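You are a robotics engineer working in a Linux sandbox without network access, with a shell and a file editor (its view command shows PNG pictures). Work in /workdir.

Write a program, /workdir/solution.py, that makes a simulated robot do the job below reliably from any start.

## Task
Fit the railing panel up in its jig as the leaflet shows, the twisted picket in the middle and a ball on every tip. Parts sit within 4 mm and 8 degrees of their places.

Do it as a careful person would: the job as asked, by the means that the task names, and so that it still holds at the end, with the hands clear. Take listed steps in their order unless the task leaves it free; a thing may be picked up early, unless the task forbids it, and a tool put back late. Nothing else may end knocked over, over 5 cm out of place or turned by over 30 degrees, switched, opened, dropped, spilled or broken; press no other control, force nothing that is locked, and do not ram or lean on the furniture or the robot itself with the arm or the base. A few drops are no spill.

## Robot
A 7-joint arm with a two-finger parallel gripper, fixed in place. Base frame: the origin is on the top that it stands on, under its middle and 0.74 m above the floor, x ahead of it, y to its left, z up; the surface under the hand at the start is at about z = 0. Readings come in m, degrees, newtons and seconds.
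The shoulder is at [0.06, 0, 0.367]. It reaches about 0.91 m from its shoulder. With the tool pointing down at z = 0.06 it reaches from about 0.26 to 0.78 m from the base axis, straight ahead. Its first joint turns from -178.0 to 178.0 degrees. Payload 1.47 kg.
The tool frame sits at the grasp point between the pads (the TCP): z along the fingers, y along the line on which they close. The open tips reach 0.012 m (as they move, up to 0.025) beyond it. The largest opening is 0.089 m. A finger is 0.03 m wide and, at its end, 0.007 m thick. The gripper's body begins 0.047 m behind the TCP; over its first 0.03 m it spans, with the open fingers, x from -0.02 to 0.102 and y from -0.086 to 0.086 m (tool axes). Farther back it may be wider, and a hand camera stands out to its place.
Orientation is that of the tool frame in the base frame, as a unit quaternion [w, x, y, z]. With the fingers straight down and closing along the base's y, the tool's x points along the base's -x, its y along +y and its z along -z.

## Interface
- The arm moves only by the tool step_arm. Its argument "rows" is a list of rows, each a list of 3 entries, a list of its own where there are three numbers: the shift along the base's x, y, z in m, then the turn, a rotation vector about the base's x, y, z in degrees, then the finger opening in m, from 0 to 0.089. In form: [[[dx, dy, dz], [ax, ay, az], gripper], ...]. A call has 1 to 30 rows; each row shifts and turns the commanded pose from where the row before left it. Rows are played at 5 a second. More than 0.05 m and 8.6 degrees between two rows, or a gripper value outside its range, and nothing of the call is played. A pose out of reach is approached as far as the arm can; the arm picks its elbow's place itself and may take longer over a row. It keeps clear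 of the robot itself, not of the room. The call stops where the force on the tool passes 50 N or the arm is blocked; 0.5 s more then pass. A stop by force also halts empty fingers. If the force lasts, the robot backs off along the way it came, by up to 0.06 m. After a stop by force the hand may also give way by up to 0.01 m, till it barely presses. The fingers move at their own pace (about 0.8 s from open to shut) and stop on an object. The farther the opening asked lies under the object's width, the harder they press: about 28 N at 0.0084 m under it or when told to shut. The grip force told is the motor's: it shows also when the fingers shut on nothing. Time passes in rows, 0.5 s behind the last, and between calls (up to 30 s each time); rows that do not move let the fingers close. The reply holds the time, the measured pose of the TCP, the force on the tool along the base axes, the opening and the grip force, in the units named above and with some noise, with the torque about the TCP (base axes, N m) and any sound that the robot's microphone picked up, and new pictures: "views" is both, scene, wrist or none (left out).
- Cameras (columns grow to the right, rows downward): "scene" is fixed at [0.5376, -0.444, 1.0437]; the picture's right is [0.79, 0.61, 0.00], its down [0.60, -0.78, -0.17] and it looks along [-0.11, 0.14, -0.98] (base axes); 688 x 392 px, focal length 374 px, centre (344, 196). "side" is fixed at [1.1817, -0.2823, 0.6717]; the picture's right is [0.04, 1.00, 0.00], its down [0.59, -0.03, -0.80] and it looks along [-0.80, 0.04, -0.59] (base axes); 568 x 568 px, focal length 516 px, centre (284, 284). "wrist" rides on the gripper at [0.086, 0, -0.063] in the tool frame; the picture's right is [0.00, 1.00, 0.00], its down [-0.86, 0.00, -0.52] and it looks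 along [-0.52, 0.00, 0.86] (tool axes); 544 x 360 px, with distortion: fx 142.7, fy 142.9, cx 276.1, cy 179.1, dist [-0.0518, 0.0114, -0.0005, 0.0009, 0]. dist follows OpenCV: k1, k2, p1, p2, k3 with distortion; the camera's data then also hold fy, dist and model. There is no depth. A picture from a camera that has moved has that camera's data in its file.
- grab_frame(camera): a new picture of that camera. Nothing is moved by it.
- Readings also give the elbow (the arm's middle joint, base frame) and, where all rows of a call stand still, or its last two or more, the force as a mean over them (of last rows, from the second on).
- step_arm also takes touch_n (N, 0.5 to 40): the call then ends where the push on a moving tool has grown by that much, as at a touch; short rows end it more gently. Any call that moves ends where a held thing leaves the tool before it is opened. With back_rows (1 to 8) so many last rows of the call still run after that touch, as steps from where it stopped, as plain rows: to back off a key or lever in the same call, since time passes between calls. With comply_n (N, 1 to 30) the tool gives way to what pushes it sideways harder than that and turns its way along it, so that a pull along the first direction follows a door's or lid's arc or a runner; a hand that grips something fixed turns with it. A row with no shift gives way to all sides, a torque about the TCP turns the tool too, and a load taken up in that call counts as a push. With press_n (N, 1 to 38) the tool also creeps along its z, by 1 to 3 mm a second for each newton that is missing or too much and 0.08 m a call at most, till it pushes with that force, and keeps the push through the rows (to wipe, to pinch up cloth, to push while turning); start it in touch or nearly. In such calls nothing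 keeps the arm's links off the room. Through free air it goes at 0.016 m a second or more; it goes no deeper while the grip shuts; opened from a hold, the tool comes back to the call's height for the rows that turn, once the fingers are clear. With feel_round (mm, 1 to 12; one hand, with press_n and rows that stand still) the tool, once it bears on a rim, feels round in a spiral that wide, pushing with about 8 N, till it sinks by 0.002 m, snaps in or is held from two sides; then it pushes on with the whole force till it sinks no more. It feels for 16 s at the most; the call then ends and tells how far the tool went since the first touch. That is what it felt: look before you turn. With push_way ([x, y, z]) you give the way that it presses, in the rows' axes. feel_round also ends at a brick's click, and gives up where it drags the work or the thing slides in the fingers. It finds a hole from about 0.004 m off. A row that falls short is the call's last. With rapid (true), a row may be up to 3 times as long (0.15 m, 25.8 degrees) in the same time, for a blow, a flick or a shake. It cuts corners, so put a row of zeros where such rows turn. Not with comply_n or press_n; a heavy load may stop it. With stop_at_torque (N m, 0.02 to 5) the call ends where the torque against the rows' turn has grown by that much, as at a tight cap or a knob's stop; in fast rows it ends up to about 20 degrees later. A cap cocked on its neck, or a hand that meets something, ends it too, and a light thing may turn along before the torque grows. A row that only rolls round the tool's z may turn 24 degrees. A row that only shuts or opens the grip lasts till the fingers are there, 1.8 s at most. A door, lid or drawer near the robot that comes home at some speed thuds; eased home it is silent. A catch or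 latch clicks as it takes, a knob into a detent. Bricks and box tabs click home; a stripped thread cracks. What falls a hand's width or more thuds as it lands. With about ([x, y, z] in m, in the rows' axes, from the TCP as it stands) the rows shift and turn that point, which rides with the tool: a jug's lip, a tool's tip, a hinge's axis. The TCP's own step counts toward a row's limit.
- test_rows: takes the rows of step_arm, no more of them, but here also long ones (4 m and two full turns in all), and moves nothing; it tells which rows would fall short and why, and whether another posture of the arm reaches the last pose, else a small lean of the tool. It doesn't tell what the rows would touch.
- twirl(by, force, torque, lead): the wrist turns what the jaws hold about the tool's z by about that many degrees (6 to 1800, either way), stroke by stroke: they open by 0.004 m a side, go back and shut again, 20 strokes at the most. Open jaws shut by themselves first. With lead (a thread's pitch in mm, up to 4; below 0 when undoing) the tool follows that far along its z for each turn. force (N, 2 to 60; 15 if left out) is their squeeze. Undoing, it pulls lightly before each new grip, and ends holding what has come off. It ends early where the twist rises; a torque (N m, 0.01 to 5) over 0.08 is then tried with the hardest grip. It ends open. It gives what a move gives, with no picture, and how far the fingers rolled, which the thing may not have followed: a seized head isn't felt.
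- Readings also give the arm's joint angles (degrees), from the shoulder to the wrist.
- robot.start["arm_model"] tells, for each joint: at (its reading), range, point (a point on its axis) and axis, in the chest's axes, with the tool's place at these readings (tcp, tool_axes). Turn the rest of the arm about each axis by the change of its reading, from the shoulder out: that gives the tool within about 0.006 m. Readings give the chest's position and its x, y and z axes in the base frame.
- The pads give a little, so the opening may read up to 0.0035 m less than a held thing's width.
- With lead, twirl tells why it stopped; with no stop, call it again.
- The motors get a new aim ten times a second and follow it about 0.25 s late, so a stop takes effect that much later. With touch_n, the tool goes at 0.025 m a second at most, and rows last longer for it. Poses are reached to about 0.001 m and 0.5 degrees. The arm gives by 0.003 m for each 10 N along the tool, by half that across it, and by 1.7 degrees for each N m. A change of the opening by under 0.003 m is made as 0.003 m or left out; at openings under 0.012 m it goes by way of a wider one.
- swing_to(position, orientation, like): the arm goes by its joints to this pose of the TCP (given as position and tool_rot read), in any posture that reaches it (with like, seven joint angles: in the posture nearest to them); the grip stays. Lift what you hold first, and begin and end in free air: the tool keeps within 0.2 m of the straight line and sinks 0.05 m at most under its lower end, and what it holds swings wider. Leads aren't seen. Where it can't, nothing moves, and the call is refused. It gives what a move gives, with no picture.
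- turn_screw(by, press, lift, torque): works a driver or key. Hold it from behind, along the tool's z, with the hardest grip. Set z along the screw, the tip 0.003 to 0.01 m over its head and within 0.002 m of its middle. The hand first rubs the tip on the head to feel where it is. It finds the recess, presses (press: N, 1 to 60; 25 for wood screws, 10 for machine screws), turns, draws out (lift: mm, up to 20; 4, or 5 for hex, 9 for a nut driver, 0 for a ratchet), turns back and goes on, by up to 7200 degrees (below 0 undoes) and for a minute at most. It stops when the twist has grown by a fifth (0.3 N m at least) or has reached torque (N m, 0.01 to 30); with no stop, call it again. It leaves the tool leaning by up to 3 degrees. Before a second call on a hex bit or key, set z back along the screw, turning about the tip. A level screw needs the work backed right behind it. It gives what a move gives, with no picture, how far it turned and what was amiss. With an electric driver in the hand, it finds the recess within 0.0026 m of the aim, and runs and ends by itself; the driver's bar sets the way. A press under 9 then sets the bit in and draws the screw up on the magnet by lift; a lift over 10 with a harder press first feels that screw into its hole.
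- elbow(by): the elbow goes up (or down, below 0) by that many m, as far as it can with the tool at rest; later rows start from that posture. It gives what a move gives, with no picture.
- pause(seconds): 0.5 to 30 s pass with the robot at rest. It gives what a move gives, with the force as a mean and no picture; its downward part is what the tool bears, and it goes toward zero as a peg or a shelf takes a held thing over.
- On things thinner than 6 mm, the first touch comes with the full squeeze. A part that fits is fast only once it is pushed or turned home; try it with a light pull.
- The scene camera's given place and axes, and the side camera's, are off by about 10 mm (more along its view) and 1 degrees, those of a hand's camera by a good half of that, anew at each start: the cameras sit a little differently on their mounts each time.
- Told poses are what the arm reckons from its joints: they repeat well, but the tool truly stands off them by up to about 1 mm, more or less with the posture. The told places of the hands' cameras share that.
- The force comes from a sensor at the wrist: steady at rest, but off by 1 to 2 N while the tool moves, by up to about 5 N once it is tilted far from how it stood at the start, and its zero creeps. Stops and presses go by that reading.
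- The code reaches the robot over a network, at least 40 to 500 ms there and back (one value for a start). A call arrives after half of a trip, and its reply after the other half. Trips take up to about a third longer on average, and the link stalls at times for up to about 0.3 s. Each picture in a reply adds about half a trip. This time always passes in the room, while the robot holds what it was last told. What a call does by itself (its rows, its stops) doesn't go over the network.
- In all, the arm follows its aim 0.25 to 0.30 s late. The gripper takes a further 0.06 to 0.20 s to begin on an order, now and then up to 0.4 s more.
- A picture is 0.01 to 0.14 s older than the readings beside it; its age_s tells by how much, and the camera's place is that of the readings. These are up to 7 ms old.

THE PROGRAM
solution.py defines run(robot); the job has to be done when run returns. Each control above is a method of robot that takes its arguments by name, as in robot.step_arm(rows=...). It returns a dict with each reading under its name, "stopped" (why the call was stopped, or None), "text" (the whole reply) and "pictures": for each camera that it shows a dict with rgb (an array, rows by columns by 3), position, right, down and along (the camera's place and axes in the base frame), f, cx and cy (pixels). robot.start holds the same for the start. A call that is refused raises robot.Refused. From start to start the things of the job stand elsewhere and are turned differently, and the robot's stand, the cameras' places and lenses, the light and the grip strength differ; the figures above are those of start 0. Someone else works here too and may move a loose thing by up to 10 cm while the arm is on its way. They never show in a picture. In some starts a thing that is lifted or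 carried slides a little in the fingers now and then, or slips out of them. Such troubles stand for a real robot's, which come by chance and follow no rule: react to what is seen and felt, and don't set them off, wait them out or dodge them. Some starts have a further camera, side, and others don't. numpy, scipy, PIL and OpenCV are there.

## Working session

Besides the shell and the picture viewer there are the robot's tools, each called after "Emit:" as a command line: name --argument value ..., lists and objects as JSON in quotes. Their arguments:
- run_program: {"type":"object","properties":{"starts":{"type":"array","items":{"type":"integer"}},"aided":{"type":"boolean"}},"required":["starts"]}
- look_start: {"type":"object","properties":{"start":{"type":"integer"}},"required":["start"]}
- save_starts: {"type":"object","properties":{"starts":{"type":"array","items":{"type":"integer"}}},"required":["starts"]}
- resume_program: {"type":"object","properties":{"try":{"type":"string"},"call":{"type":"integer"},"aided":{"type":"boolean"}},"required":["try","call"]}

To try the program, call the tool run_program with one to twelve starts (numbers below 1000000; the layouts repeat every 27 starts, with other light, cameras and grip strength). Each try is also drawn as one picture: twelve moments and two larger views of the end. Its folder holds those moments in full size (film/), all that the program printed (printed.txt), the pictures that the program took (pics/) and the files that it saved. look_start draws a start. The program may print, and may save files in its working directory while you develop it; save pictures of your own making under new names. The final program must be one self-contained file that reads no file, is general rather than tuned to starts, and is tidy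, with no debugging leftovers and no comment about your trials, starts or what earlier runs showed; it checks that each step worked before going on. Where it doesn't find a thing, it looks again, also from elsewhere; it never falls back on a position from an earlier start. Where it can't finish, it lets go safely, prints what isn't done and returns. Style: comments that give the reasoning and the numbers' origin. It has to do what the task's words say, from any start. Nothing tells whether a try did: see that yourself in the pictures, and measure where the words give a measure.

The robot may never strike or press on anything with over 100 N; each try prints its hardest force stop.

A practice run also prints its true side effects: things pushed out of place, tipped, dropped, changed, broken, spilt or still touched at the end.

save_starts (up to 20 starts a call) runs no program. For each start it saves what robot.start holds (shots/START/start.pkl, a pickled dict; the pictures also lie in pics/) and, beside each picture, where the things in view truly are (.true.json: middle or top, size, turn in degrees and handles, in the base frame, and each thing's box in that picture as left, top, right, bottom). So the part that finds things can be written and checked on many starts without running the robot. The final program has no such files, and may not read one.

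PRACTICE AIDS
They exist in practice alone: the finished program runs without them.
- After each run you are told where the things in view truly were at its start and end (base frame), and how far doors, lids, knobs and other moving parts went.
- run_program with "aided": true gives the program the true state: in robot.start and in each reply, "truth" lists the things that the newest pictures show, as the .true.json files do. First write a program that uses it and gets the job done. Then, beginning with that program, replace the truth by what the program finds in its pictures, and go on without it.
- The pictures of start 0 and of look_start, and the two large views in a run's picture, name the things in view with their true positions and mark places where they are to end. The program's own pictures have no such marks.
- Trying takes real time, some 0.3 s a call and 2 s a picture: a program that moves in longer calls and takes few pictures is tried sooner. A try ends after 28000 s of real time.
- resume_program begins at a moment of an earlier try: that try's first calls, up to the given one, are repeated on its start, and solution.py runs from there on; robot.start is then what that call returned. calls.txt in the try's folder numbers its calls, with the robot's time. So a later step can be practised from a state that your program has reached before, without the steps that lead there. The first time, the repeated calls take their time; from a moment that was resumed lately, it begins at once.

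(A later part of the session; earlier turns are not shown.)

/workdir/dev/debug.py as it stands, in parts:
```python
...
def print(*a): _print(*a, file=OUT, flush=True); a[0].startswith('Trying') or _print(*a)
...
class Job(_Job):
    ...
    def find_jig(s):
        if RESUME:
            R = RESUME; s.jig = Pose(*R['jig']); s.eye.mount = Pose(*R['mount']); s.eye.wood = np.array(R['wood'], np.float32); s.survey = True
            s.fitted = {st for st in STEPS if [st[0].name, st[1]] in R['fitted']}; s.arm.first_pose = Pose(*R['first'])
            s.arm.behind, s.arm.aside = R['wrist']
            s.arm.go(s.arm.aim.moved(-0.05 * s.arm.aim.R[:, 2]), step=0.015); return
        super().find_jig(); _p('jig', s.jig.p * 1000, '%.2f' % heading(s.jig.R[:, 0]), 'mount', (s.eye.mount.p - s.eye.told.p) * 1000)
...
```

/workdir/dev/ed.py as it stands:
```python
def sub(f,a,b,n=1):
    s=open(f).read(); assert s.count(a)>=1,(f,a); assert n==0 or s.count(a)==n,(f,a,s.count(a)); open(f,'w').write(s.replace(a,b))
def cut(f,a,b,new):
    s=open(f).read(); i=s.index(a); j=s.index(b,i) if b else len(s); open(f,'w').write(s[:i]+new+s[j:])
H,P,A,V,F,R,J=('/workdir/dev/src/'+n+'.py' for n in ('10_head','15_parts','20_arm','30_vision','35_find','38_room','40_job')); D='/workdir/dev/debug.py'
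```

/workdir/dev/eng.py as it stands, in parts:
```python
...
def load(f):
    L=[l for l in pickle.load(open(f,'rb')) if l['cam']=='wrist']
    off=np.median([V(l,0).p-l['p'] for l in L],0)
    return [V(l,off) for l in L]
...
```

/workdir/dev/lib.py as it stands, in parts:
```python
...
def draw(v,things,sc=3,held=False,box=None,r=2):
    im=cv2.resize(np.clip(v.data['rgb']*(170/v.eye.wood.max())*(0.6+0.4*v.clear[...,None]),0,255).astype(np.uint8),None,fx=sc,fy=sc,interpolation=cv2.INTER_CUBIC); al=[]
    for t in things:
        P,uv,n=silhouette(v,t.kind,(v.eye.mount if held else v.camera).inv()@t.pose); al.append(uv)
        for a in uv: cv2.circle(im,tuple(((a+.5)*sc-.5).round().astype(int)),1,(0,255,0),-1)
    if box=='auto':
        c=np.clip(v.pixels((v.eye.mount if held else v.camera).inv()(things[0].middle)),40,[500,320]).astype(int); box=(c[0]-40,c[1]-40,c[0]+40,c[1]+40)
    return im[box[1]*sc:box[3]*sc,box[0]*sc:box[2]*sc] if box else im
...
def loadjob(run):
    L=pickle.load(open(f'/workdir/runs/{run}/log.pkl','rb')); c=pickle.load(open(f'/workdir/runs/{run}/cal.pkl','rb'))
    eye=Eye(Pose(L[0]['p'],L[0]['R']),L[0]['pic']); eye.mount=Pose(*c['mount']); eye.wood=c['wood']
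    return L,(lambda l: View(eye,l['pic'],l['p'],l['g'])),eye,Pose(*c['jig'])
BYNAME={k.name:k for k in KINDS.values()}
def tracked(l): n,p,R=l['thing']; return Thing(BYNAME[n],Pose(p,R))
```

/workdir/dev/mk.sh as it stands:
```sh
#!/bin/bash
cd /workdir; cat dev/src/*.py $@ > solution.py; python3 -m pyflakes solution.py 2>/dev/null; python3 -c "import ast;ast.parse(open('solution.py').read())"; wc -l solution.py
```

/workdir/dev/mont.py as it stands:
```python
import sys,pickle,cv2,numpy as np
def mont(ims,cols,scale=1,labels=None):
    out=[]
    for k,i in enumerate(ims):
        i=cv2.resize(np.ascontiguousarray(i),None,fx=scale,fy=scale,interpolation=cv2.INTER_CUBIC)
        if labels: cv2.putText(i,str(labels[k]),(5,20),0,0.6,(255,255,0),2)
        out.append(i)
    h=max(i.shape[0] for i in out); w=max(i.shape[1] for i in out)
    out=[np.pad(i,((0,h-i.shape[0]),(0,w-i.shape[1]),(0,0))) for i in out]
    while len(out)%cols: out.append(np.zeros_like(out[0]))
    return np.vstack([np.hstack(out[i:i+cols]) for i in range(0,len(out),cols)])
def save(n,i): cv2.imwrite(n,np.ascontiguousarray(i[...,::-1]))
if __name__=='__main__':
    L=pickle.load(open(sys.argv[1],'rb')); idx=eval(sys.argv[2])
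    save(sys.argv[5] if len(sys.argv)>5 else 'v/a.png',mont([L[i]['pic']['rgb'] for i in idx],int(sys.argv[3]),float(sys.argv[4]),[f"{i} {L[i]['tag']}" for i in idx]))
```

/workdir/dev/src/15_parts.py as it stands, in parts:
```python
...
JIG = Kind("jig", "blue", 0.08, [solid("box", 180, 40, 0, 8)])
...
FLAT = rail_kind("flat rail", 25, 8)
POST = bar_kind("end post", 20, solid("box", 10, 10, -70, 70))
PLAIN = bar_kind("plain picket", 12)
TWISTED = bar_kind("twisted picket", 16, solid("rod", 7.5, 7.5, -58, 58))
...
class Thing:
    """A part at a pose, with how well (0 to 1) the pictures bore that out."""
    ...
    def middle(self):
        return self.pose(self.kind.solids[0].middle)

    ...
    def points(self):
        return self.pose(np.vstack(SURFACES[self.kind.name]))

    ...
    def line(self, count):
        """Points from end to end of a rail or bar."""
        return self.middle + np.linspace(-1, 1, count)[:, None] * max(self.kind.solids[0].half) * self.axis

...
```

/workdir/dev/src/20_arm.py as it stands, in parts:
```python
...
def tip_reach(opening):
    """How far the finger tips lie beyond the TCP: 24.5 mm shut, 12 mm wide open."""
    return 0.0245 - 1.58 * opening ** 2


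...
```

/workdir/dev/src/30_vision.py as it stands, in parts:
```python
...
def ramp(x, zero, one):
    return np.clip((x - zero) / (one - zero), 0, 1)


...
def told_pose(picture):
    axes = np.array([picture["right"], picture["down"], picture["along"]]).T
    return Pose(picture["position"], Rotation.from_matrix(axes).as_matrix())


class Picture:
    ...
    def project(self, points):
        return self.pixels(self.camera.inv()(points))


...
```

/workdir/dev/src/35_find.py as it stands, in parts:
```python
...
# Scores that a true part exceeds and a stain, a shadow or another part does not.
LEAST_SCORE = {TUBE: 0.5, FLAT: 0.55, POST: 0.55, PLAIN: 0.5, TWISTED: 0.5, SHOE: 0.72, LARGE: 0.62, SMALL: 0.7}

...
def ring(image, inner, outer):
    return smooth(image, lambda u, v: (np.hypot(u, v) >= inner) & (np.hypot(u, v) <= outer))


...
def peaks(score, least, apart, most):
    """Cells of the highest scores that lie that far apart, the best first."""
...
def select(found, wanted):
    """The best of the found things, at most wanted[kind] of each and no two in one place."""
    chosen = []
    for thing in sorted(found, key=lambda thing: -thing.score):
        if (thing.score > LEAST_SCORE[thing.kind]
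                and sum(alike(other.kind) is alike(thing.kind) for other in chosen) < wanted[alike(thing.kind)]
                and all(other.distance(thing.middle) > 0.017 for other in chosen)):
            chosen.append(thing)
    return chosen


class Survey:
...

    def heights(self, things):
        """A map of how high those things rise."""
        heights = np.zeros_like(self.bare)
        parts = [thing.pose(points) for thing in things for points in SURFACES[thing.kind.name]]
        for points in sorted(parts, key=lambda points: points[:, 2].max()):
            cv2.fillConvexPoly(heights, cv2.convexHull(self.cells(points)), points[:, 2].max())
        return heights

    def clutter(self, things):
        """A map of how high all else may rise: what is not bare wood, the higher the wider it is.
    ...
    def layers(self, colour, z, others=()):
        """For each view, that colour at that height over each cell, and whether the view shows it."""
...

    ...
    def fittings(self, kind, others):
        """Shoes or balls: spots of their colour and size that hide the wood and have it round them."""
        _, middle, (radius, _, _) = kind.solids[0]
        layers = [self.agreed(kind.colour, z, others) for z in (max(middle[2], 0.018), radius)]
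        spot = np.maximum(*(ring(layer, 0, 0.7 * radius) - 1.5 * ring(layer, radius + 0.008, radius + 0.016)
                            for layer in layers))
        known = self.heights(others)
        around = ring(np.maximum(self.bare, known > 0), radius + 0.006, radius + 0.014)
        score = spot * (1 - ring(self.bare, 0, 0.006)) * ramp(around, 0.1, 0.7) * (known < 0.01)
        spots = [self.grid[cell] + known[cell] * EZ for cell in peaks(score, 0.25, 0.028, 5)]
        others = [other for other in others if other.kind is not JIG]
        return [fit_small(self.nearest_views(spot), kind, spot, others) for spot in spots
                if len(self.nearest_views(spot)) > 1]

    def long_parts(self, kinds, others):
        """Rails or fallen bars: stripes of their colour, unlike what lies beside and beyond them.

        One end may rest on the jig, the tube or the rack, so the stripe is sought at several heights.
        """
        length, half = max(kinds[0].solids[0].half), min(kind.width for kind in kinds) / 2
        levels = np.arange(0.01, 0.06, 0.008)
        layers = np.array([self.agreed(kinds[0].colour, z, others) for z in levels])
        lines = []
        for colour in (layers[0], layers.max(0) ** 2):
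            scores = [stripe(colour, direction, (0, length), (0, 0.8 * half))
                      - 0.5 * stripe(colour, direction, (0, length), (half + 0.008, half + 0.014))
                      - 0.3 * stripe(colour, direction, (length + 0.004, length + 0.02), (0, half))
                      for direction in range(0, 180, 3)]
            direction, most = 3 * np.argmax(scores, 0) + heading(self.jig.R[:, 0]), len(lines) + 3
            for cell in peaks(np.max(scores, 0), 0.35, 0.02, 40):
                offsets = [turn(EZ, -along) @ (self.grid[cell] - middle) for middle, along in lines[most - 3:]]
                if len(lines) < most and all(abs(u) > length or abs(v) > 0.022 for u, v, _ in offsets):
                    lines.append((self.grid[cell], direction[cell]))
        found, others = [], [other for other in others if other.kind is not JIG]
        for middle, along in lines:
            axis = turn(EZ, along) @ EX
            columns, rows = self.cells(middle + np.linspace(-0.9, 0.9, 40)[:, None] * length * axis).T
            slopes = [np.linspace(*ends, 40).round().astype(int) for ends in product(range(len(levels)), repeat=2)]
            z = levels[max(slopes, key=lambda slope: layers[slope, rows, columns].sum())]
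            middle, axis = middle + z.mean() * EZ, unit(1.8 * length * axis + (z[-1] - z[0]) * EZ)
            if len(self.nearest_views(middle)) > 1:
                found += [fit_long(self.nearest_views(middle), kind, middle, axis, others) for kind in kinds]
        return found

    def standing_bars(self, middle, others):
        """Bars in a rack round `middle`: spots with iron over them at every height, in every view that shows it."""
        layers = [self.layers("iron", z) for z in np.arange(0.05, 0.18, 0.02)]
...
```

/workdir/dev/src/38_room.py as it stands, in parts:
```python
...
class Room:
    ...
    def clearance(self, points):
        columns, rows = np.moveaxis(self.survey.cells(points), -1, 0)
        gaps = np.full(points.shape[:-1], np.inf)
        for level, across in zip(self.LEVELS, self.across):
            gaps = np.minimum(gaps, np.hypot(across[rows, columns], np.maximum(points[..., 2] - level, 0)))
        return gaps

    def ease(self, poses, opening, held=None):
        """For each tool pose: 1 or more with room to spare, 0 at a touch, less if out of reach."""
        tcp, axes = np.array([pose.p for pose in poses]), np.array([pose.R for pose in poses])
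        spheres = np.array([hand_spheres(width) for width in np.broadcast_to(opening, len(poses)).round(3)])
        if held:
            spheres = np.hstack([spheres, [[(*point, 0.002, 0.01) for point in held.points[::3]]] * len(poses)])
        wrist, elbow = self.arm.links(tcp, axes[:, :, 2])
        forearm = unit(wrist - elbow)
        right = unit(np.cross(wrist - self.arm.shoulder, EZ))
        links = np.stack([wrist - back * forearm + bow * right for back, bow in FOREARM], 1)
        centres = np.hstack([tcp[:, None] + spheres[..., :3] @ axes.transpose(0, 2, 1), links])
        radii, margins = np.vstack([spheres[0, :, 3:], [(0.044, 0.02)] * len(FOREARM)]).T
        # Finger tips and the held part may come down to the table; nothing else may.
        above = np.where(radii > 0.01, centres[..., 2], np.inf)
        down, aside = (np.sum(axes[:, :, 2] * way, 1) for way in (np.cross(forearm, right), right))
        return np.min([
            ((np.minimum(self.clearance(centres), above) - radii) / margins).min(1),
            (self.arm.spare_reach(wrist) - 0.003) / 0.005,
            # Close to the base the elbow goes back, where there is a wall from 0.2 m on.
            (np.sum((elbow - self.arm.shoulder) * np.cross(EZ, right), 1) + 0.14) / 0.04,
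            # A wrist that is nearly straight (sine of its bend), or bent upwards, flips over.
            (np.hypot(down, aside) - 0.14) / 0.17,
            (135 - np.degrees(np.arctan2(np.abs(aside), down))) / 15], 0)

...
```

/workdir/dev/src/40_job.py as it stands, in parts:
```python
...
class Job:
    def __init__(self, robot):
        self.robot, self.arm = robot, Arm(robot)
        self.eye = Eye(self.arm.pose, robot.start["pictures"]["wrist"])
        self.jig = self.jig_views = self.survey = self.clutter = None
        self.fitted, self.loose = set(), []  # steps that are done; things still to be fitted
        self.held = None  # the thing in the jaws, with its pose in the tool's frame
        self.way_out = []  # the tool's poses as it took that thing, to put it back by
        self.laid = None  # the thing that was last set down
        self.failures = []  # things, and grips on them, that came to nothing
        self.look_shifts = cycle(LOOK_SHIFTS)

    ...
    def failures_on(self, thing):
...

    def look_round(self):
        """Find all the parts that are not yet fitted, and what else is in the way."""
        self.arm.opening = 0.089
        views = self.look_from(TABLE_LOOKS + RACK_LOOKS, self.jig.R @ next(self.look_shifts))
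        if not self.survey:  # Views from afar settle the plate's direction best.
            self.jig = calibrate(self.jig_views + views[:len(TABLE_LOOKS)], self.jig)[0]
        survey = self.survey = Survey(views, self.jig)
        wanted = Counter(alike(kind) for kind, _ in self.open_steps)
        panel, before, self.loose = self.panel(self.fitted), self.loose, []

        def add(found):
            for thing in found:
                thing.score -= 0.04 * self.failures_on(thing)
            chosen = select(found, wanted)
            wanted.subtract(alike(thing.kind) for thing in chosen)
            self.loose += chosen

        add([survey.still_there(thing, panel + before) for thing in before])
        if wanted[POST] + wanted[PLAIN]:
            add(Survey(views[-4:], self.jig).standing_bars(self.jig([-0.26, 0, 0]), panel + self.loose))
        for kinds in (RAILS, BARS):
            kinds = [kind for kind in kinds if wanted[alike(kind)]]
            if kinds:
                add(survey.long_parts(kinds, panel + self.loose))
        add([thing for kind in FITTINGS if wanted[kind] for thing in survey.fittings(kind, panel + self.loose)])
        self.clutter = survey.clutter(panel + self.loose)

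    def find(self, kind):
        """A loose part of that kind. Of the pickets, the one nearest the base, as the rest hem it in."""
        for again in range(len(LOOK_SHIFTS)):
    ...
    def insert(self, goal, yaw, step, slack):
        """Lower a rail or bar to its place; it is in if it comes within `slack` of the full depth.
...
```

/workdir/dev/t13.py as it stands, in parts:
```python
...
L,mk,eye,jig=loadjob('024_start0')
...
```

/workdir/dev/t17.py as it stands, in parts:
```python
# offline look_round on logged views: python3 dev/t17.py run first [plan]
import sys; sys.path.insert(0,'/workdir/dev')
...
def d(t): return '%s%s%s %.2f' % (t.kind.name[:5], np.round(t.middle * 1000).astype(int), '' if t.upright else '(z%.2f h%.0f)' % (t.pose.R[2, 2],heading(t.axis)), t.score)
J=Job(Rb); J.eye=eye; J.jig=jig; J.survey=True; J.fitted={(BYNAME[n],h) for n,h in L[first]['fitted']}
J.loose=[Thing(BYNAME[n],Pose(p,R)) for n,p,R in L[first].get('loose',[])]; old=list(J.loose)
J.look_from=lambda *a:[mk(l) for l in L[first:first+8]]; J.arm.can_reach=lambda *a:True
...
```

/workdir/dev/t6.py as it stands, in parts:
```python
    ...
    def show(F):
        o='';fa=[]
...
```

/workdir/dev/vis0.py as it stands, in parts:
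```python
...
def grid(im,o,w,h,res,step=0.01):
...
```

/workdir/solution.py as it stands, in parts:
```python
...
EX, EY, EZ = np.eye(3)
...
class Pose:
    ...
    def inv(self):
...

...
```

```bash
cd /workdir; python3 - <<'E'
import sys; sys.path.insert(0,'dev')
from ed import *
sub(F,'''        score = spot * (1 - ring(self.bare, 0, 0.006)) * ramp(around, 0.1, 0.7) * (known < 0.01)
        spots = [self.grid[cell] + known[cell] * EZ for cell in peaks(score, 0.25, 0.028, 5)]
''','''        score = spot * (1 - ring(self.bare, 0, 0.006)) * ramp(around, 0.1, 0.7) * (known < 0.01)
        # The jig is searched apart, or its white lettering would crowd out a silver ball on the table.
        cells = peaks(score * (known == 0), 0.25, 0.028, 5) + peaks(score * (known > 0), 0.25, 0.028, 3)
        spots = [self.grid[cell] + known[cell] * EZ for cell in cells]
''')
sub(F,'''        found, others = [], [other for other in others if other.kind is not JIG]
''','''        found, known, others = [], self.heights(others), [other for other in others if other.kind is not JIG]
''')
sub(F,'''            columns, rows = self.cells(middle + np.linspace(-0.9, 0.9, 40)[:, None] * length * axis).T
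            slopes = [np.linspace(*ends, 40).round().astype(int) for ends in product(range(len(levels)), repeat=2)]
            z = levels[max(slopes, key=lambda slope: layers[slope, rows, columns].sum())]
''','''            section = self.under(layers, middle + np.linspace(-0.9, 0.9, 40)[:, None] * length * axis)
            slopes = [np.linspace(*ends, 40).round().astype(int) for ends in product(range(len(levels)), repeat=2)]
            z = levels[max(slopes, key=lambda slope: section[slope, range(40)].sum())]
''')
sub(F,'''for kind in kinds]
        return found
''','''for kind in kinds]
        for thing in found:  # It cannot lie within something else.
            thing.score *= np.mean(thing.line(15)[:, 2] > self.under(known, thing.line(15)) + 0.001)
        return found
''')
sub(F,'''    def heights(self, things):''','''    def under(self, maps, points):
        """The values of a map, or of a stack of maps, under the points."""
        columns, rows = np.moveaxis(self.cells(points), -1, 0)
        return maps[..., rows, columns]

    def heights(self, things):''')
cut(R,'''        columns, rows = np.moveaxis(self.survey''','''    def ease''','''        over = np.maximum(points[..., 2, None] - self.LEVELS, 0)
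        return np.hypot(np.moveaxis(self.survey.under(self.across, points), 0, -1), over).min(-1)

''')
sub(J,'''                thing.score -= 0.04 * self.failures_on(thing)
''','''                # What stood there from the start and was no part then is less likely to be one now.
                old = 0 if first else np.mean(survey.under(self.first_clutter, thing.points) > 0)
                thing.score -= 0.04 * self.failures_on(thing) + 0.15 * old
''')
sub(J,'''        if not self.survey:  # Views''','''        first = self.first_clutter is None
        if first:  # Views''')
sub(J,'''        self.clutter = survey.clutter(panel + self.loose)
''','''        self.clutter = survey.clutter(panel + self.loose)
        if first:
            self.first_clutter = self.clutter
''')
sub(J,'self.survey = self.clutter = None','self.survey = self.clutter = self.first_clutter = None')
sub(D,"s.survey = True","s.first_clutter = np.zeros((350, 510))")
sub('dev/t17.py',"J.survey=True; ","")
sub('dev/t17.py',"J.loose=[Thing(BYNAME","""F0=J.fitted; J.fitted=set(); J.look_from=lambda *a:[mk(l) for l in L[6:14]]; J.first_clutter=np.zeros((350,510))
if first>6: J.look_round(); J.first_clutter=J.clutter
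J.fitted=F0; J.loose=[Thing(BYNAME""")
E
python3 dev/t17.py 027_start3 62 twis;  python3 dev/t17.py 027_start0 17 tube
```

```text
  cand: 
  cand: end p[ 231 -444   96] 0.21; end p[130 -88  97] 0.19; plain[ 230 -444   96] 0.19; plain[130 -85  97] 0.18; plain[ 254 -446   97] 0.15; end p[ 253 -448   97] 0.14; plain[ 138 -139   96] 0.13
  cand: flat [ 347 -470   12](z0.78 h176) 0.68; flat [ 347 -470   12](z0.78 h176) 0.68; flat [ -15 -107    4] 0.13; flat [  -5 -601    4] -0.06; flat [  37 -604    4] -0.07
  cand: plain[ 325 -207    6](z0.00 h179) 0.55; plain[ 325 -207    6](z0.00 h-1) 0.55; twist[ 326 -208    8](z0.00 h-1) 0.55; twist[970  85  15](z0.01 h90) 0.52; twist[ 326 -208    8](z0.00 h179) 0.48; plain[985  91   6](z0.00 h85) 0.36; plain[ 521 -224    6](z0.00 h-4) 0.17
  cand: shoe[ 632 -460    4] 1.00; shoe[ 573 -409    5] 0.99; small[ 751 -192   29] 0.98; small[ 615 -168   29] 0.97; small[ 562 -113   29] 0.92; large[ 531 -364   34] 0.89; large[ 674 -305   33] 0.85
18s new: flat [ 347 -470   12](z0.78 h176) 0.68; plain[ 325 -207    6](z0.00 h179) 0.55; shoe[ 632 -460    4] 1.00; shoe[ 573 -409    5] 0.99; small[ 751 -192   29] 0.98; small[ 615 -168   29] 0.97; small[ 562 -113   29] 0.92; large[ 531 -364   34] 0.89; large[ 674 -305   33] 0.85
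  cand: 
  cand: end p[ 170 -374   98] 0.85; plain[ 170 -174   95] 0.81; end p[ 170 -324   98] 0.81; plain[ 170 -274   95] 0.80; plain[ 170 -223   95] 0.65; end p[ 174 -182   98] 0.40; end p[ 175 -218   97] 0.39
  cand: tube [ 424 -328   10] 0.82; tube [ 424 -328   10] 0.82; flat [ 392 -468   13] 0.80; flat [ 424 -328   16] 0.73; flat [ 424 -328   16] 0.73; flat [ 392 -468   14] 0.70; tube [ 392 -464   10] 0.51
  cand: shoe[ 735 -340    4] 1.00; small[ 712 -181   29] 1.00; small[ 684 -232   29] 1.00; small[ 598 -150   29] 1.00; shoe[ 667 -453    4] 0.99; large[ 605 -421   34] 0.86; large[ 668 -294   34] 0.86
19s new: end p[ 170 -374   98] 0.85; plain[ 170 -174   95] 0.81; end p[ 170 -324   98] 0.81; plain[ 170 -274   95] 0.80; plain[ 170 -223   95] 0.65; tube [ 424 -328   10] 0.82; flat [ 392 -468   13] 0.80; shoe[ 735 -340    4] 1.00; small[ 712 -181   29] 1.00; small[ 684 -232   29] 1.00; small[ 598 -150   29] 1.00; shoe[ 667 -453    4] 0.99; large[ 605 -421   34] 0.86; large[ 668 -294   34] 0.86
tube [ 424 -328   10] 0.82 29 [ 419 -328   37] y178 l16 0.1s
  way [-0. -1.  0.] [('0', '[ 432 -294   44] y268 l0'), ('0', '[ 410 -301   44] y-2 l0')]
```

```bash
cd /workdir; python3 - <<'E'
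import sys; sys.path.insert(0,'dev')
from ed import *
sub(F,'TUBE: 0.5, FLAT: 0.55, POST: 0.55, PLAIN: 0.5, TWISTED: 0.5,','TUBE: 0.5, FLAT: 0.5, POST: 0.5, PLAIN: 0.43, TWISTED: 0.43,')
sub(F,'''        if (thing.score > LEAST_SCORE[thing.kind]
''','''        if (thing.score > LEAST_SCORE[thing.kind] and np.hypot(*thing.middle[:2]) < 0.9
''')
sub(F,'''"""The best of the found things, at most''','''"""The best of the found things within reach, at most''')
E
echo "DROP = 0.0" > dev/opt.py; dev/mk.sh dev/opt.py dev/debug.py
```

```text
1752 solution.py
```

Emit:
run_program --starts '[0,3]' --aided true

```text
start 0: the program ran to its end; ended at 1540 s after 668 calls; force stops 0; side effects: none; picture: runs/028_start0/film.png
truly, at the start (base frame, m): punched tube rail middle [0.419, -0.363, 0.01], turned -4.0 degrees; punched flat rail middle [0.392, -0.468, 0.013], turned -5.0 degrees; end post middle [0.17, -0.374, 0.098], turned 0.0 degrees; end post middle [0.17, -0.324, 0.098], turned 0.0 degrees; plain picket middle [0.17, -0.274, 0.094], turned 0.0 degrees; twisted picket middle [0.17, -0.224, 0.094], turned 0.0 degrees; plain picket middle [0.17, -0.174, 0.094], turned 0.0 degrees; cast picket shoe middle [0.667, -0.453, 0.012], turned -28.0 degrees; cast picket shoe middle [0.735, -0.341, 0.012], turned -26.0 degrees; large ball finial middle [0.668, -0.294, 0.026], turned 10.0 degrees; small ball finial middle [0.598, -0.151, 0.02], turned 35.0 degrees; small ball finial middle [0.684, -0.232, 0.02], turned 11.0 degrees; small ball finial middle [0.711, -0.182, 0.02], turned 14.0 degrees; large ball finial middle [0.605, -0.421, 0.026], turned 6.0 degrees
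truly, at the end (base frame, m): punched tube rail middle [0.43, -0.264, 0.018], turned 0.0 degrees; punched flat rail middle [0.43, -0.264, 0.172], turned 0.0 degrees; end post middle [0.3, -0.264, 0.098], turned 3.0 degrees; end post middle [0.559, -0.264, 0.098], turned 0.0 degrees; plain picket middle [0.494, -0.264, 0.098], turned 0.0 degrees; twisted picket middle [0.43, -0.264, 0.098], turned 0.0 degrees; plain picket middle [0.365, -0.264, 0.098], turned 1.0 degrees; cast picket shoe middle [0.365, -0.264, 0.04], turned -89.0 degrees; cast picket shoe middle [0.495, -0.265, 0.04], turned -90.0 degrees; large ball finial middle [0.3, -0.264, 0.202], turned 3.0 degrees; small ball finial middle [0.598, -0.151, 0.02], turned 35.0 degrees; small ball finial middle [0.684, -0.232, 0.02], turned 11.0 degrees; small ball finial middle [0.711, -0.182, 0.02], turned 14.0 degrees; large ball finial middle [0.539, -0.363, 0.017], turned -71.0 degrees
Not fitted: large ball, small ball, small ball, small ball

start 3: the program ran to its end; ended at 1240 s after 516 calls; force stops 0; side effects: none; picture: runs/028_start3/film.png
truly, at the start (base frame, m): punched tube rail middle [0.386, -0.377, 0.01], turned -3.0 degrees; punched flat rail middle [0.346, -0.471, 0.011], turned -4.0 degrees; end post middle [0.17, -0.374, 0.098], turned 0.0 degrees; end post middle [0.17, -0.324, 0.098], turned 0.0 degrees; plain picket middle [0.17, -0.274, 0.094], turned 0.0 degrees; twisted picket middle [0.17, -0.224, 0.094], turned 0.0 degrees; plain picket middle [0.17, -0.174, 0.094], turned 0.0 degrees; cast picket shoe middle [0.572, -0.409, 0.012], turned 3.0 degrees; cast picket shoe middle [0.631, -0.461, 0.012], turned 8.0 degrees; large ball finial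 middle [0.674, -0.305, 0.026], turned 9.0 degrees; small ball finial middle [0.563, -0.114, 0.02], turned -14.0 degrees; small ball finial middle [0.752, -0.193, 0.02], turned 7.0 degrees; small ball finial middle [0.616, -0.169, 0.02], turned -17.0 degrees; large ball finial middle [0.747, -0.302, 0.026], turned 0.0 degrees
truly, at the end (base frame, m): punched tube rail middle [0.43, -0.264, 0.018], turned 0.0 degrees; punched flat rail middle [0.346, -0.471, 0.011], turned -4.0 degrees; end post middle [0.3, -0.265, 0.098], turned 0.0 degrees; end post middle [0.56, -0.264, 0.098], turned 0.0 degrees; plain picket middle [0.522, -0.312, 0.006], turned 0.0 degrees; twisted picket middle [0.43, -0.264, 0.098], turned -180.0 degrees; plain picket middle [0.365, -0.264, 0.098], turned 0.0 degrees; cast picket shoe middle [0.572, -0.409, 0.012], turned 3.0 degrees; cast picket shoe middle [0.631, -0.461, 0.012], turned 8.0 degrees; large ball finial middle [0.674, -0.305, 0.026], turned 9.0 degrees; small ball finial middle [0.563, -0.114, 0.02], turned -14.0 degrees; small ball finial middle [0.752, -0.193, 0.02], turned 7.0 degrees; small ball finial middle [0.616, -0.169, 0.02], turned -17.0 degrees; large ball finial middle [0.529, -0.364, 0.026], turned -8.0 degrees
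Not fitted: plain picket, shoe, shoe, flat rail, large ball, large ball, small ball, small ball, small ball
```

```bash
cd /workdir; cat > dev/show.sh <<'E'
#!/bin/bash
# show.sh run : the log without routine lines
f=/workdir/runs/$1/dbg.txt
grep -v "   track 0.[6-9]\|   track 1.0\|   width\|   held 0.[6-9]\|insert (0, 0) dz -\?[0-3]\.\|fit_round (0, 0) dz -[6-9]\.\|fit_round (0, 0) dz -1[0-9]\|set_down  dz -\?[0-2]\." $f | sed 's/; the commanded pose is now the measured one//; s/  */ /g' | cut -c1-${2:-170}
E
chmod +x dev/show.sh; dev/show.sh 028_start0; echo; dev/show.sh 028_start3
```

```text
[c13 v5] jig [ 430.1 -263.9 -0.5] 0.24 mount [ 7.4 0.7 -4.2]
[c29 v13] ROUND 18s kept 0 of 0; missing 0; end p[ 171 -374 98] 0.90; end p[ 170 -324 98] 0.83; plain[ 170 -174 95] 0.83; plain[ 170 -274 94] 0.79; plain[ 170 -223 95] 0.
[c30 v13] FETCH t=71 tube [ 419 -364 10] 0.87 cost 4 [ 419 -364 23] y176 l0
Trying again: the tube rail is not between the fingers
[c50 v24] ROUND 8s kept 13 of 13; missing 0; tube [ 477 -369 10] 0.87
[c51 v24] FETCH t=140 tube [ 477 -369 10] 0.87 cost 3 [ 477 -369 25] y175 l0
[c75 v30] FETCH t=197 large[ 668 -294 33] 0.92 cost 0 [ 668 -294 33] y156 l0
[c81 v33] track 0.38 d [-1.3 0.3 0.7] err[-1.5 0.8 -0.3] tilt 0
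Trying again: the large ball is not where it was
[c99 v41] ROUND 3s kept 12 of 12; missing 0; large[ 668 -294 34] 0.86
[c100 v41] FETCH t=255 large[ 668 -294 34] 0.86 cost 3 [ 668 -294 34] y186 l0
[c106 v44] track 0.30 d [-0.2 -0.1 0. ] err[-0.8 0.1 -0.4] tilt 0
Trying again: the large ball is not where it was
[c122 v52] ROUND 3s kept 12 of 12; missing 0; large[ 668 -293 33] 0.78
[c123 v52] FETCH t=312 large[ 668 -293 33] 0.78 cost 3 [ 668 -293 33] y126 l0
[c130 v55] track 0.42 d [-0.8 0.3 0.8] err[-0.9 1.1 -0.5] tilt 0
[c139 v55] FETCH t=346 shoe[ 735 -340 4] 1.07 cost 16 [ 731 -338 27] y155 l16
[c154 v58] FETCH t=374 end p[ 170 -324 98] 0.90 cost 74 [ 170 -324 164] y0 l0
[c181 v64] FETCH t=430 end p[ 171 -374 98] 0.92 cost 0 [ 170 -374 164] y0 l0
[c209 v70] FETCH t=481 plain[ 170 -174 95] 0.74 cost 70 [ 170 -174 161] y0 l35
[c223 v74] held 1.00 d [-0.9 -0.4 0.4] [0.1 0.3 0.2] err[ 0.7 -0.7 -0.2] tilt 0
[c239 v77] FETCH t=538 plain[ 170 -223 95] 0.66 cost 41 [ 170 -223 161] y0 l22
[c245 v80] track 0.49 d [ 0.2 -0.9 -0. ] err[0.4 0. 1. ] tilt 0
[c263 v83] FETCH t=586 plain[ 170 -274 94] 0.89 cost 8 [ 170 -274 160] y0 l8
[c293 v90] FETCH t=642 shoe[ 490 -404 4] 1.00 cost 4 [ 490 -404 24] y186 l0
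[c322 v97] FETCH t=706 shoe[ 667 -453 4] 1.08 cost 16 [ 664 -451 27] y146 l16
[c350 v104] FETCH t=766 flat [ 392 -468 12] 0.79 cost 5 [ 392 -468 32] y175 l0
[c371 v110] FETCH t=809 large[ 530 -364 34] 1.00 cost 0 [ 530 -364 34] y146 l0
[c379 v113] track 0.39 d [-0.7 -0. 0.4] err[-1.1 0.7 -0.2] tilt 0
Trying again: the large ball is not where it was
[c394 v121] ROUND 5s kept 4 of 4; missing 0; large[ 530 -365 34] 0.83
[c395 v121] FETCH t=861 large[ 530 -365 34] 0.83 cost 3 [ 530 -365 34] y175 l0
[c401 v124] track 0.36 d [-0.5 0.1 0.4] err[-1.5 0.3 -0.1] tilt 0
Trying again: the large ball is not where it was
[c419 v132] ROUND 4s kept 4 of 4; missing 0; large[ 530 -365 34] 0.79
[c420 v132] FETCH t=921 large[ 530 -365 34] 0.79 cost 3 [ 530 -365 34] y115 l0
[c439 v136] fit_round (0, 0) dz -3.0 [ 300 -265 218] y95 l-1
[c446 v136] fit_round (1, 0) dz -2.8 [ 302 -265 219] y95 l-1
[c454 v136] fit_round (-1, 0) dz -4.6 [ 299 -264 217] y117 l-1
[c462 v136] fit_round (0, 1) dz -4.5 [ 300 -263 217] y118 l-2
[c467 v136] fit_round (0, -1) dz -5.3 [ 301 -266 216] y118 l-1
[c475 v137] fit_round (0, 0) dz -2.9 [ 301 -266 221] y94 l3
[c480 v137] fit_round (1, 0) dz -2.9 [ 302 -266 221] y94 l3
[c486 v137] fit_round (-1, 0) dz -4.0 [ 297 -266 220] y37 l2
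[c493 v137] fit_round (0, 1) dz -7.1 [ 301 -263 217] y121 l2
[c505 v139] FETCH t=1136 large[ 605 -421 34] 0.92 cost 0 [ 605 -421 34] y145 l0
[c510 v142] track 0.38 d [-0.9 0.3 0.3] err[-1.1 0.4 -0.4] tilt 0
Trying again: the large ball is not where it was
[c528 v150] ROUND 3s kept 3 of 3; missing 0; large[ 605 -421 34] 0.83
[c529 v150] FETCH t=1189 large[ 605 -421 34] 0.83 cost 3 [ 605 -421 34] y175 l0
[c535 v153] track 0.30 d [-0.9 0.2 0.3] err[-1.2 -0.3 -0.2] tilt 0
Trying again: the large ball is not where it was
[c549 v161] ROUND 4s kept 3 of 3; missing 0; large[ 604 -422 34] 0.74
[c550 v161] FETCH t=1244 large[ 604 -422 34] 0.74 cost 3 [ 604 -422 34] y115 l0
[c556 v164] track 0.55 d [-0.3 0.7 0.6] err[-0.6 0.5 -0.3] tilt 0
[c559 v164] TEXT step_arm heard: thud
[c559 v164] STOP step_arm stopped in row 6: the held thing left the tool
Trying again: stopped in row 6: the held thing left the tool
[c576 v172] ROUND 5s kept 3 of 3; missing 0; large[ 575 -440 18](z0.17 h-149) 0.74
[c577 v172] FETCH t=1307 large[ 575 -440 18](z0.17 h-149) 0.74 cost 0 [ 575 -440 27] y211 l55
Trying again: the fingers met something beside the large ball
[c600 v182] ROUND 3s kept 3 of 3; missing 0; large[ 577 -447 18](z0.17 h-144) 0.68
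[c601 v182] FETCH t=1369 large[ 577 -447 18](z0.17 h-144) 0.68 cost 7 [ 577 -447 24] y216 l0
[c608 v185] track 0.55 d [-0.5 -0.5 0.3] err[-2.1 1.1 -0.4] tilt 79
[c617 v185] FETCH t=1403 large[ 530 -364 18](z0.17 h-150) 1.00 cost 0 [ 530 -364 26] y210 l55
Trying again: the fingers met something beside the large ball
[c638 v195] ROUND 4s kept 3 of 3; missing 1; 
[c638 v195] UNSEEN large ball finial [0.539, -0.363, 0.017] -71.0 80
[c651 v203] ROUND 4s kept 3 of 3; missing 1; 
[c651 v203] UNSEEN large ball finial [0.539, -0.363, 0.017] -71.0 80
[c666 v211] ROUND 4s kept 3 of 3; missing 1; 
[c666 v211] UNSEEN large ball finial [0.539, -0.363, 0.017] -71.0 80
Not fitted: large ball, small ball, small ball, small ball
[c668 v211] END t=1540 cpu=93

[c12 v5] jig [ 429.7 -264.7 0. ] 0.23 mount [ 7.3 -0.6 -7.2]
[c29 v13] ROUND 17s kept 0 of 0; missing 0; end p[ 170 -324 98] 0.94; plain[ 170 -274 95] 0.90; end p[ 170 -374 98] 0.88; plain[ 170 -224 96] 0.78; plain[ 170 -174 96] 0.
[c30 v13] FETCH t=69 tube [ 386 -377 10] 0.84 cost 4 [ 386 -377 25] y177 l0
[c56 v19] FETCH t=136 large[ 747 -302 34] 0.82 cost 16 [ 749 -303 35] y158 l16
[c73 v22] FETCH t=169 end p[ 170 -324 98] 0.94 cost 73 [ 170 -324 164] y0 l0
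[c97 v28] FETCH t=218 end p[ 170 -374 98] 0.88 cost 0 [ 170 -374 164] y0 l0
[c120 v34] FETCH t=261 plain[ 170 -174 96] 0.63 cost 45 [ 170 -174 162] y0 l35
[c150 v41] FETCH t=315 plain[ 170 -224 96] 0.78 cost 62 [ 170 -224 162] y0 l42
[c161 v44] STOP step_arm stopped in row 9: the held thing left the tool
Trying again: stopped in row 9: the held thing left the tool
[c175 v52] ROUND 1s kept 9 of 9; missing 0; plain[ 170 -274 95] 0.89
[c175 v52] UNSEEN twisted picket [0.456, -0.204, 0.008] -93.0 90
[c176 v52] FETCH t=375 plain[ 170 -274 95] 0.93 cost 46 [ 170 -274 161] y0 l0
[c186 v55] STOP step_arm stopped in row 11: the held thing left the tool
Trying again: stopped in row 11: the held thing left the tool
[c203 v63] ROUND 8s kept 8 of 9; missing 0; twist[ 522 -311 8](z0.00 h0) 0.78; twist[ 457 -204 8](z0.00 h176) 0.65
[c204 v63] FETCH t=436 twist[ 457 -204 8](z0.00 h176) 0.65 cost 195 [ 423 -202 30] y176 l16
[c205 v63] RAKE [ 441 -222 40] y-4 l0
[c232 v73] ROUND 8s kept 9 of 9; missing 0; twist[ 462 -139 8](z0.00 h174) 0.72
[c233 v73] FETCH t=507 twist[ 462 -139 8](z0.00 h174) 0.72 cost 1 [ 462 -139 27] y174 l0
[c236 v75] track 0.54 d [ 0.3 -0.3 0. ] err[-0.5 -0.7 -0.5] tilt 90
[c238 v76] track 0.39 d [-0.1 -0.1 0. ] err[-0.7 -0.8 -0.5] tilt 90
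Trying again: the twisted picket is not where it was
[c252 v84] ROUND 8s kept 9 of 9; missing 0; twist[ 462 -139 8](z0.00 h174) 0.73
[c253 v84] FETCH t=562 twist[ 462 -139 8](z0.00 h174) 0.73 cost 17 [ 462 -139 27] y-6 l0
[c270 v87] FETCH t=600 twist[ 450 -405 8](z-0.00 h0) 1.00 cost 0 [ 364 -405 29] y180 l55
[c274 v89] track 0.56 d [0.9 0. 0. ] err[ 5.2 1.3 -1.2] tilt 90
[c277 v90] track 0.50 d [-0.9 -0.5 0. ] err[ 4.3 0.8 -1.2] tilt 90
[c324 v93] FETCH t=685 twist[ 522 -311 8](z0.00 h0) 0.88 cost 199 [ 516 -311 31] y180 l22
Trying again: the fingers met something beside the twisted picket
[c353 v103] ROUND 7s kept 8 of 8; missing 0; twist[ 522 -311 8](z0.00 h1) 0.76
[c353 v103] FETCH t=743 twist[ 522 -311 8](z0.00 h1) 0.76 cost inf None
Trying again: the twisted picket is out of reach
[c369 v111] ROUND 7s kept 8 of 8; missing 0; twist[ 520 -311 8](z0.00 h0) 0.65
[c369 v111] FETCH t=788 twist[ 520 -311 8](z0.00 h0) 0.65 cost inf None
Trying again: the twisted picket is out of reach
[c382 v119] ROUND 8s kept 8 of 8; missing 0; twist[ 521 -311 8](z0.00 h1) 0.65
[c382 v119] FETCH t=830 twist[ 521 -311 8](z0.00 h1) 0.65 cost inf None
Trying again: the twisted picket is out of reach
[c397 v127] ROUND 8s kept 8 of 8; missing 0; twist[ 522 -311 8](z0.00 h0) 0.63
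[c397 v127] FETCH t=876 twist[ 522 -311 8](z0.00 h0) 0.63 cost inf None
Trying again: the twisted picket is out of reach
[c412 v135] ROUND 8s kept 8 of 8; missing 0; twist[ 523 -311 8](z0.00 h1) 0.54
[c412 v135] FETCH t=921 twist[ 523 -311 8](z0.00 h1) 0.54 cost inf None
Trying again: the twisted picket is out of reach
[c425 v143] ROUND 7s kept 8 of 8; missing 0; twist[ 523 -312 8](z0.00 h-0) 0.56
[c425 v143] FETCH t=964 twist[ 523 -312 8](z0.00 h-0) 0.56 cost inf None
Trying again: the twisted picket is out of reach
[c441 v151] ROUND 7s kept 8 of 8; missing 0; twist[ 522 -311 8](z0.00 h0) 0.49
[c441 v151] FETCH t=1010 twist[ 522 -311 8](z0.00 h0) 0.49 cost inf None
Trying again: the twisted picket is out of reach
[c461 v159] ROUND 8s kept 8 of 8; missing 1; 
[c461 v159] UNSEEN plain picket [0.522, -0.312, 0.006] 0.0 90
[c473 v167] ROUND 7s kept 8 of 8; missing 0; twist[ 522 -312 8](z0.00 h0) 0.50
[c473 v167] FETCH t=1101 twist[ 522 -312 8](z0.00 h0) 0.50 cost inf None
Trying again: the twisted picket is out of reach
[c488 v175] ROUND 8s kept 8 of 8; missing 1; 
[c488 v175] UNSEEN plain picket [0.522, -0.312, 0.006] 0.0 90
[c502 v183] ROUND 7s kept 8 of 8; missing 1; 
[c502 v183] UNSEEN plain picket [0.522, -0.312, 0.006] 0.0 90
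[c514 v191] ROUND 7s kept 8 of 8; missing 1; 
[c514 v191] UNSEEN plain picket [0.522, -0.312, 0.006] 0.0 90
Not fitted: plain picket, shoe, shoe, flat rail, large ball, large ball, small ball, small ball, small ball
[c516 v191] END t=1240 cpu=144
```

```bash
cd /workdir; grep -n "held\|fit_round" runs/028_start0/dbg.txt | sed 's/  */ /g' | cut -c1-130; sed -n '578,586p' runs/028_start0/calls.txt | cut -c1-250; python3 - <<'E'
import sys; sys.path.insert(0,'dev')
from lib import *
L,mk,eye,jig=loadjob('028_start0')
ims=[];idx=[33,44,173,174,186,187]
for i in idx:
    l=L[i]; v=mk(l); ims.append(draw(v,[tracked(l)] if 'thing' in l else [],2,box=(160,60,400,305)))
for i in (188,189,190,192):
    v=mk(L[i]); c=v.project(np.array([.539,-.363,.017])).astype(int); ims.append(cv2.resize(v.data['rgb'][max(c[1]-30,0):c[1]+30,c[0]-30:c[0]+30],(480,490),interpolation=cv2.INTER_CUBIC)); idx.append(i)
save('v/a.png',mont(ims,5,.75,idx))
E
python3 dev/t17.py 028_start0 188
```

```text
14:[c64 v28] held 0.88 d [ 0.8 0. -0.8] [ 0. 0.1 -0. ] err[1.1 0.1 0.6] tilt 0
45:[c169 v62] held 0.80 d [-1.6 -0.4 0.5] [ 0.5 0.3 -0.1] err[ 0.9 -0.3 -1.3] tilt 0
52:[c193 v68] held 0.78 d [-0. -0.2 0.5] [ 0.3 0.4 -0. ] err[ 0.5 0.6 -0.4] tilt 0
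59:[c223 v74] held 1.00 d [-0.9 -0.4 0.4] [0.1 0.3 0.2] err[ 0.7 -0.7 -0.2] tilt 0
66:[c250 v81] held 0.68 d [-0.6 -1.2 0.8] [-0. 0.2 0.1] err[ 0. -0.7 0.5] tilt 0
73:[c274 v87] held 0.86 d [-0.7 -0.2 0.8] [0.1 0.5 0. ] err[ 0.4 -0.4 -0.2] tilt 0
80:[c304 v94] held 0.96 d [-1.5 -0. -0.1] [ 0. -3.3 0. ] err[ 1.9 1.4 -1.3] tilt 0
81:[c308 v94] fit_round (0, 0) dz -10.2 [ 495 -264 206] y107 l3
87:[c331 v101] held 0.97 d [-1.2 -0.1 0.2] [ 0.1 -1.3 0. ] err[ 1.6 1.2 -2.8] tilt 0
88:[c334 v101] fit_round (0, 0) dz -13.2 [ 365 -258 205] y90 l17
94:[c360 v108] held 0.84 d [ 0.3 -0.1 2.3] [ 0. -0.2 0.1] err[0.5 0.2 0.4] tilt 0
113:[c432 v136] held 0.84 d [ 0.2 -0.1 -0.3] [ 0.1 1. -0. ] err[ 0.7 0.9 -0.8] tilt 0
114:[c439 v136] fit_round (0, 0) dz -3.0 [ 300 -265 218] y95 l-1
115:[c446 v136] fit_round (1, 0) dz -2.8 [ 302 -265 219] y95 l-1
116:[c454 v136] fit_round (-1, 0) dz -4.6 [ 299 -264 217] y117 l-1
117:[c462 v136] fit_round (0, 1) dz -4.5 [ 300 -263 217] y118 l-2
118:[c467 v136] fit_round (0, -1) dz -5.3 [ 301 -266 216] y118 l-1
119:[c470 v137] held 0.87 d [-3.1 0.3 2.4] [-0.1 -3.8 -0. ] err[ 1.3 0. -0.4] tilt 5
120:[c475 v137] fit_round (0, 0) dz -2.9 [ 301 -266 221] y94 l3
121:[c480 v137] fit_round (1, 0) dz -2.9 [ 302 -266 221] y94 l3
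122:[c486 v137] fit_round (-1, 0) dz -4.0 [ 297 -266 220] y37 l2
123:[c493 v137] fit_round (0, 1) dz -7.1 [ 301 -263 217] y121 l2
142:[c559 v164] STOP step_arm stopped in row 6: the held thing left the tool; the commanded pose is now the measured one
143:Trying again: stopped in row 6: the held thing left the tool; the commanded pose is now the measured one
578 1319.4 s step_arm
579 1322.7 s step_arm
580 1323.9 s swing_to
581 1325.3 s step_arm
582 1327.0 s step_arm
583 1328.5 s step_arm
584 1329.9 s step_arm
585 1333.2 s step_arm
586 1334.9 s step_arm
  cand: small[ 684 -232   28] 1.08; small[ 598 -150   28] 1.08; small[ 712 -181   28] 1.08
  cand: large[ 531 -364   17](z0.17 h-163) 0.71; large[ 458 -289   25](z0.17 h-132) 0.40; large[ 400 -293   41] 0.35; large[ 600 -239   41] 0.32; large[ 618 -230   34] 0.18
3s new: large[ 531 -364   17](z0.17 h-163) 0.71
```

View /workdir/v/a.png

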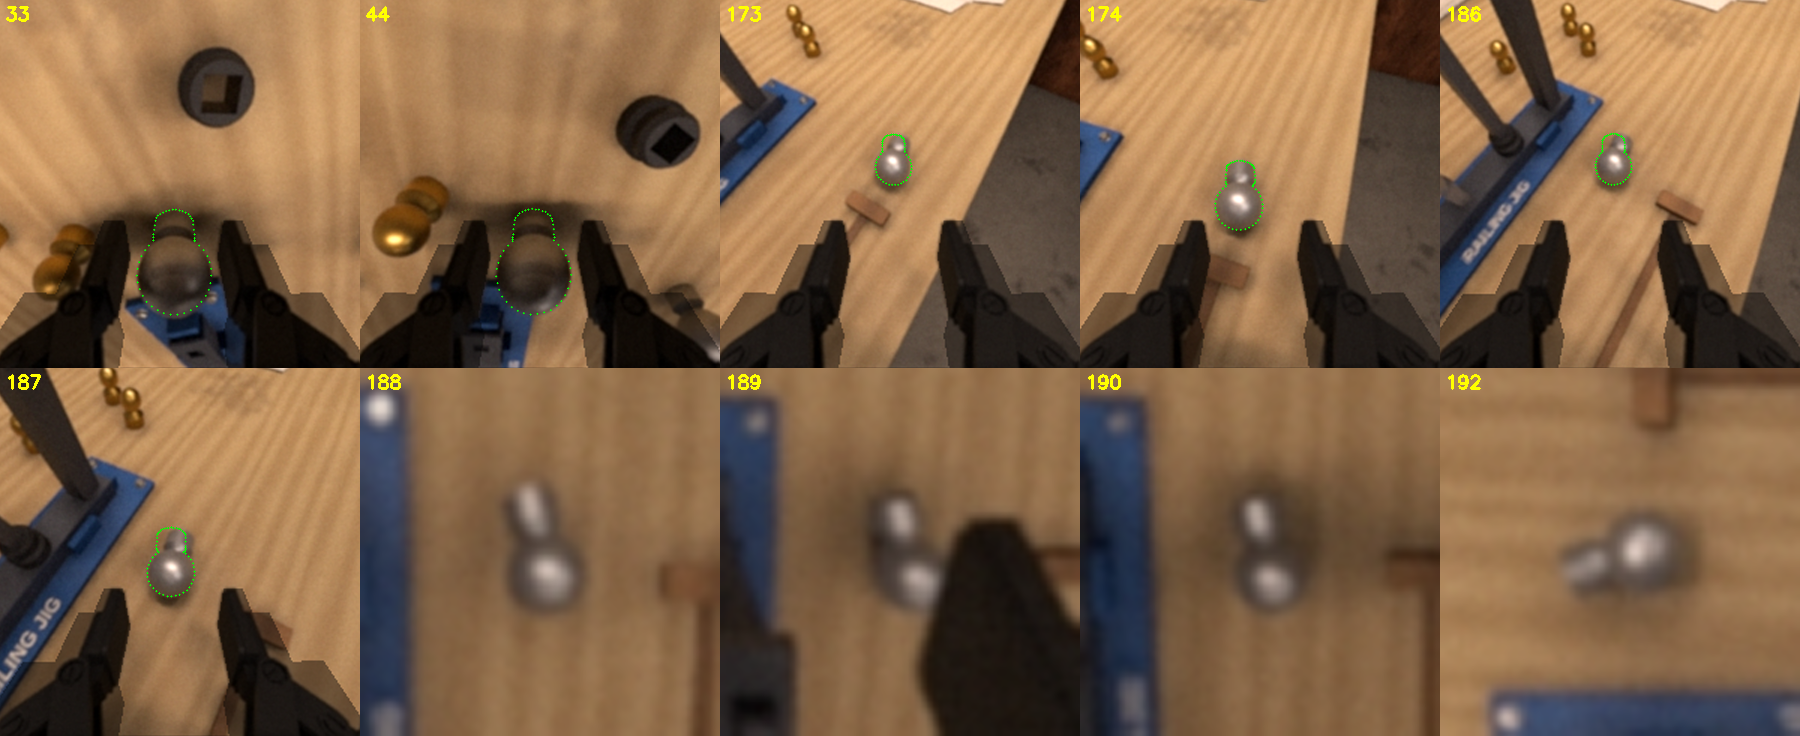

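```bash
cd /workdir; python3 - <<'E'
import sys,json,glob; sys.path.insert(0,'dev')
from lib import *
L,mk,eye,jig=loadjob('028_start0')
fs=sorted(glob.glob('runs/028_start0/pics/*wrist.json')); print(len(fs),len(L),fs[-1])
k=0
for f in fs:
    d=json.load(open(f)); tool=told_pose(d)@eye.told.inv()
    if tool.R[2,0]>.7: print(f[-22:],tool.p*1000,'lowest', tool([[x,0,tip_reach(.052)] for x in(-.015,.015)])[:,2].min()*1000)
print([ (i,L[i]['q'],L[i]['elbow']) for i in (174,187)])
E
```

```text
215 212 runs/028_start0/pics/727_wrist.json
t0/pics/640_wrist.json [ 490.7 -493.    94.2] lowest 70.32620039069904
t0/pics/641_wrist.json [ 532.6 -465.3   59.7] lowest 35.79425966966372
t0/pics/645_wrist.json [ 577.4 -446.4   24.4] lowest 0.5078326903274338
t0/pics/682_wrist.json [ 444.9 -414.6   93.9] lowest 69.99241073841755
t0/pics/683_wrist.json [ 489.4 -388.8   59.4] lowest 35.539563998680485
t0/pics/685_wrist.json [ 535.  -372.4   24.4] lowest 0.5499923379937189
[(174, [-61.5, 59.8, 5.3, 82.8, 71.8, 51.9, -132.7], [0.1981, -0.243, 0.4691]), (187, [-61.7, 51.1, 4.1, 99.1, 71.2, 56.1, -143.5], [0.187, -0.2281, 0.5099])]
```

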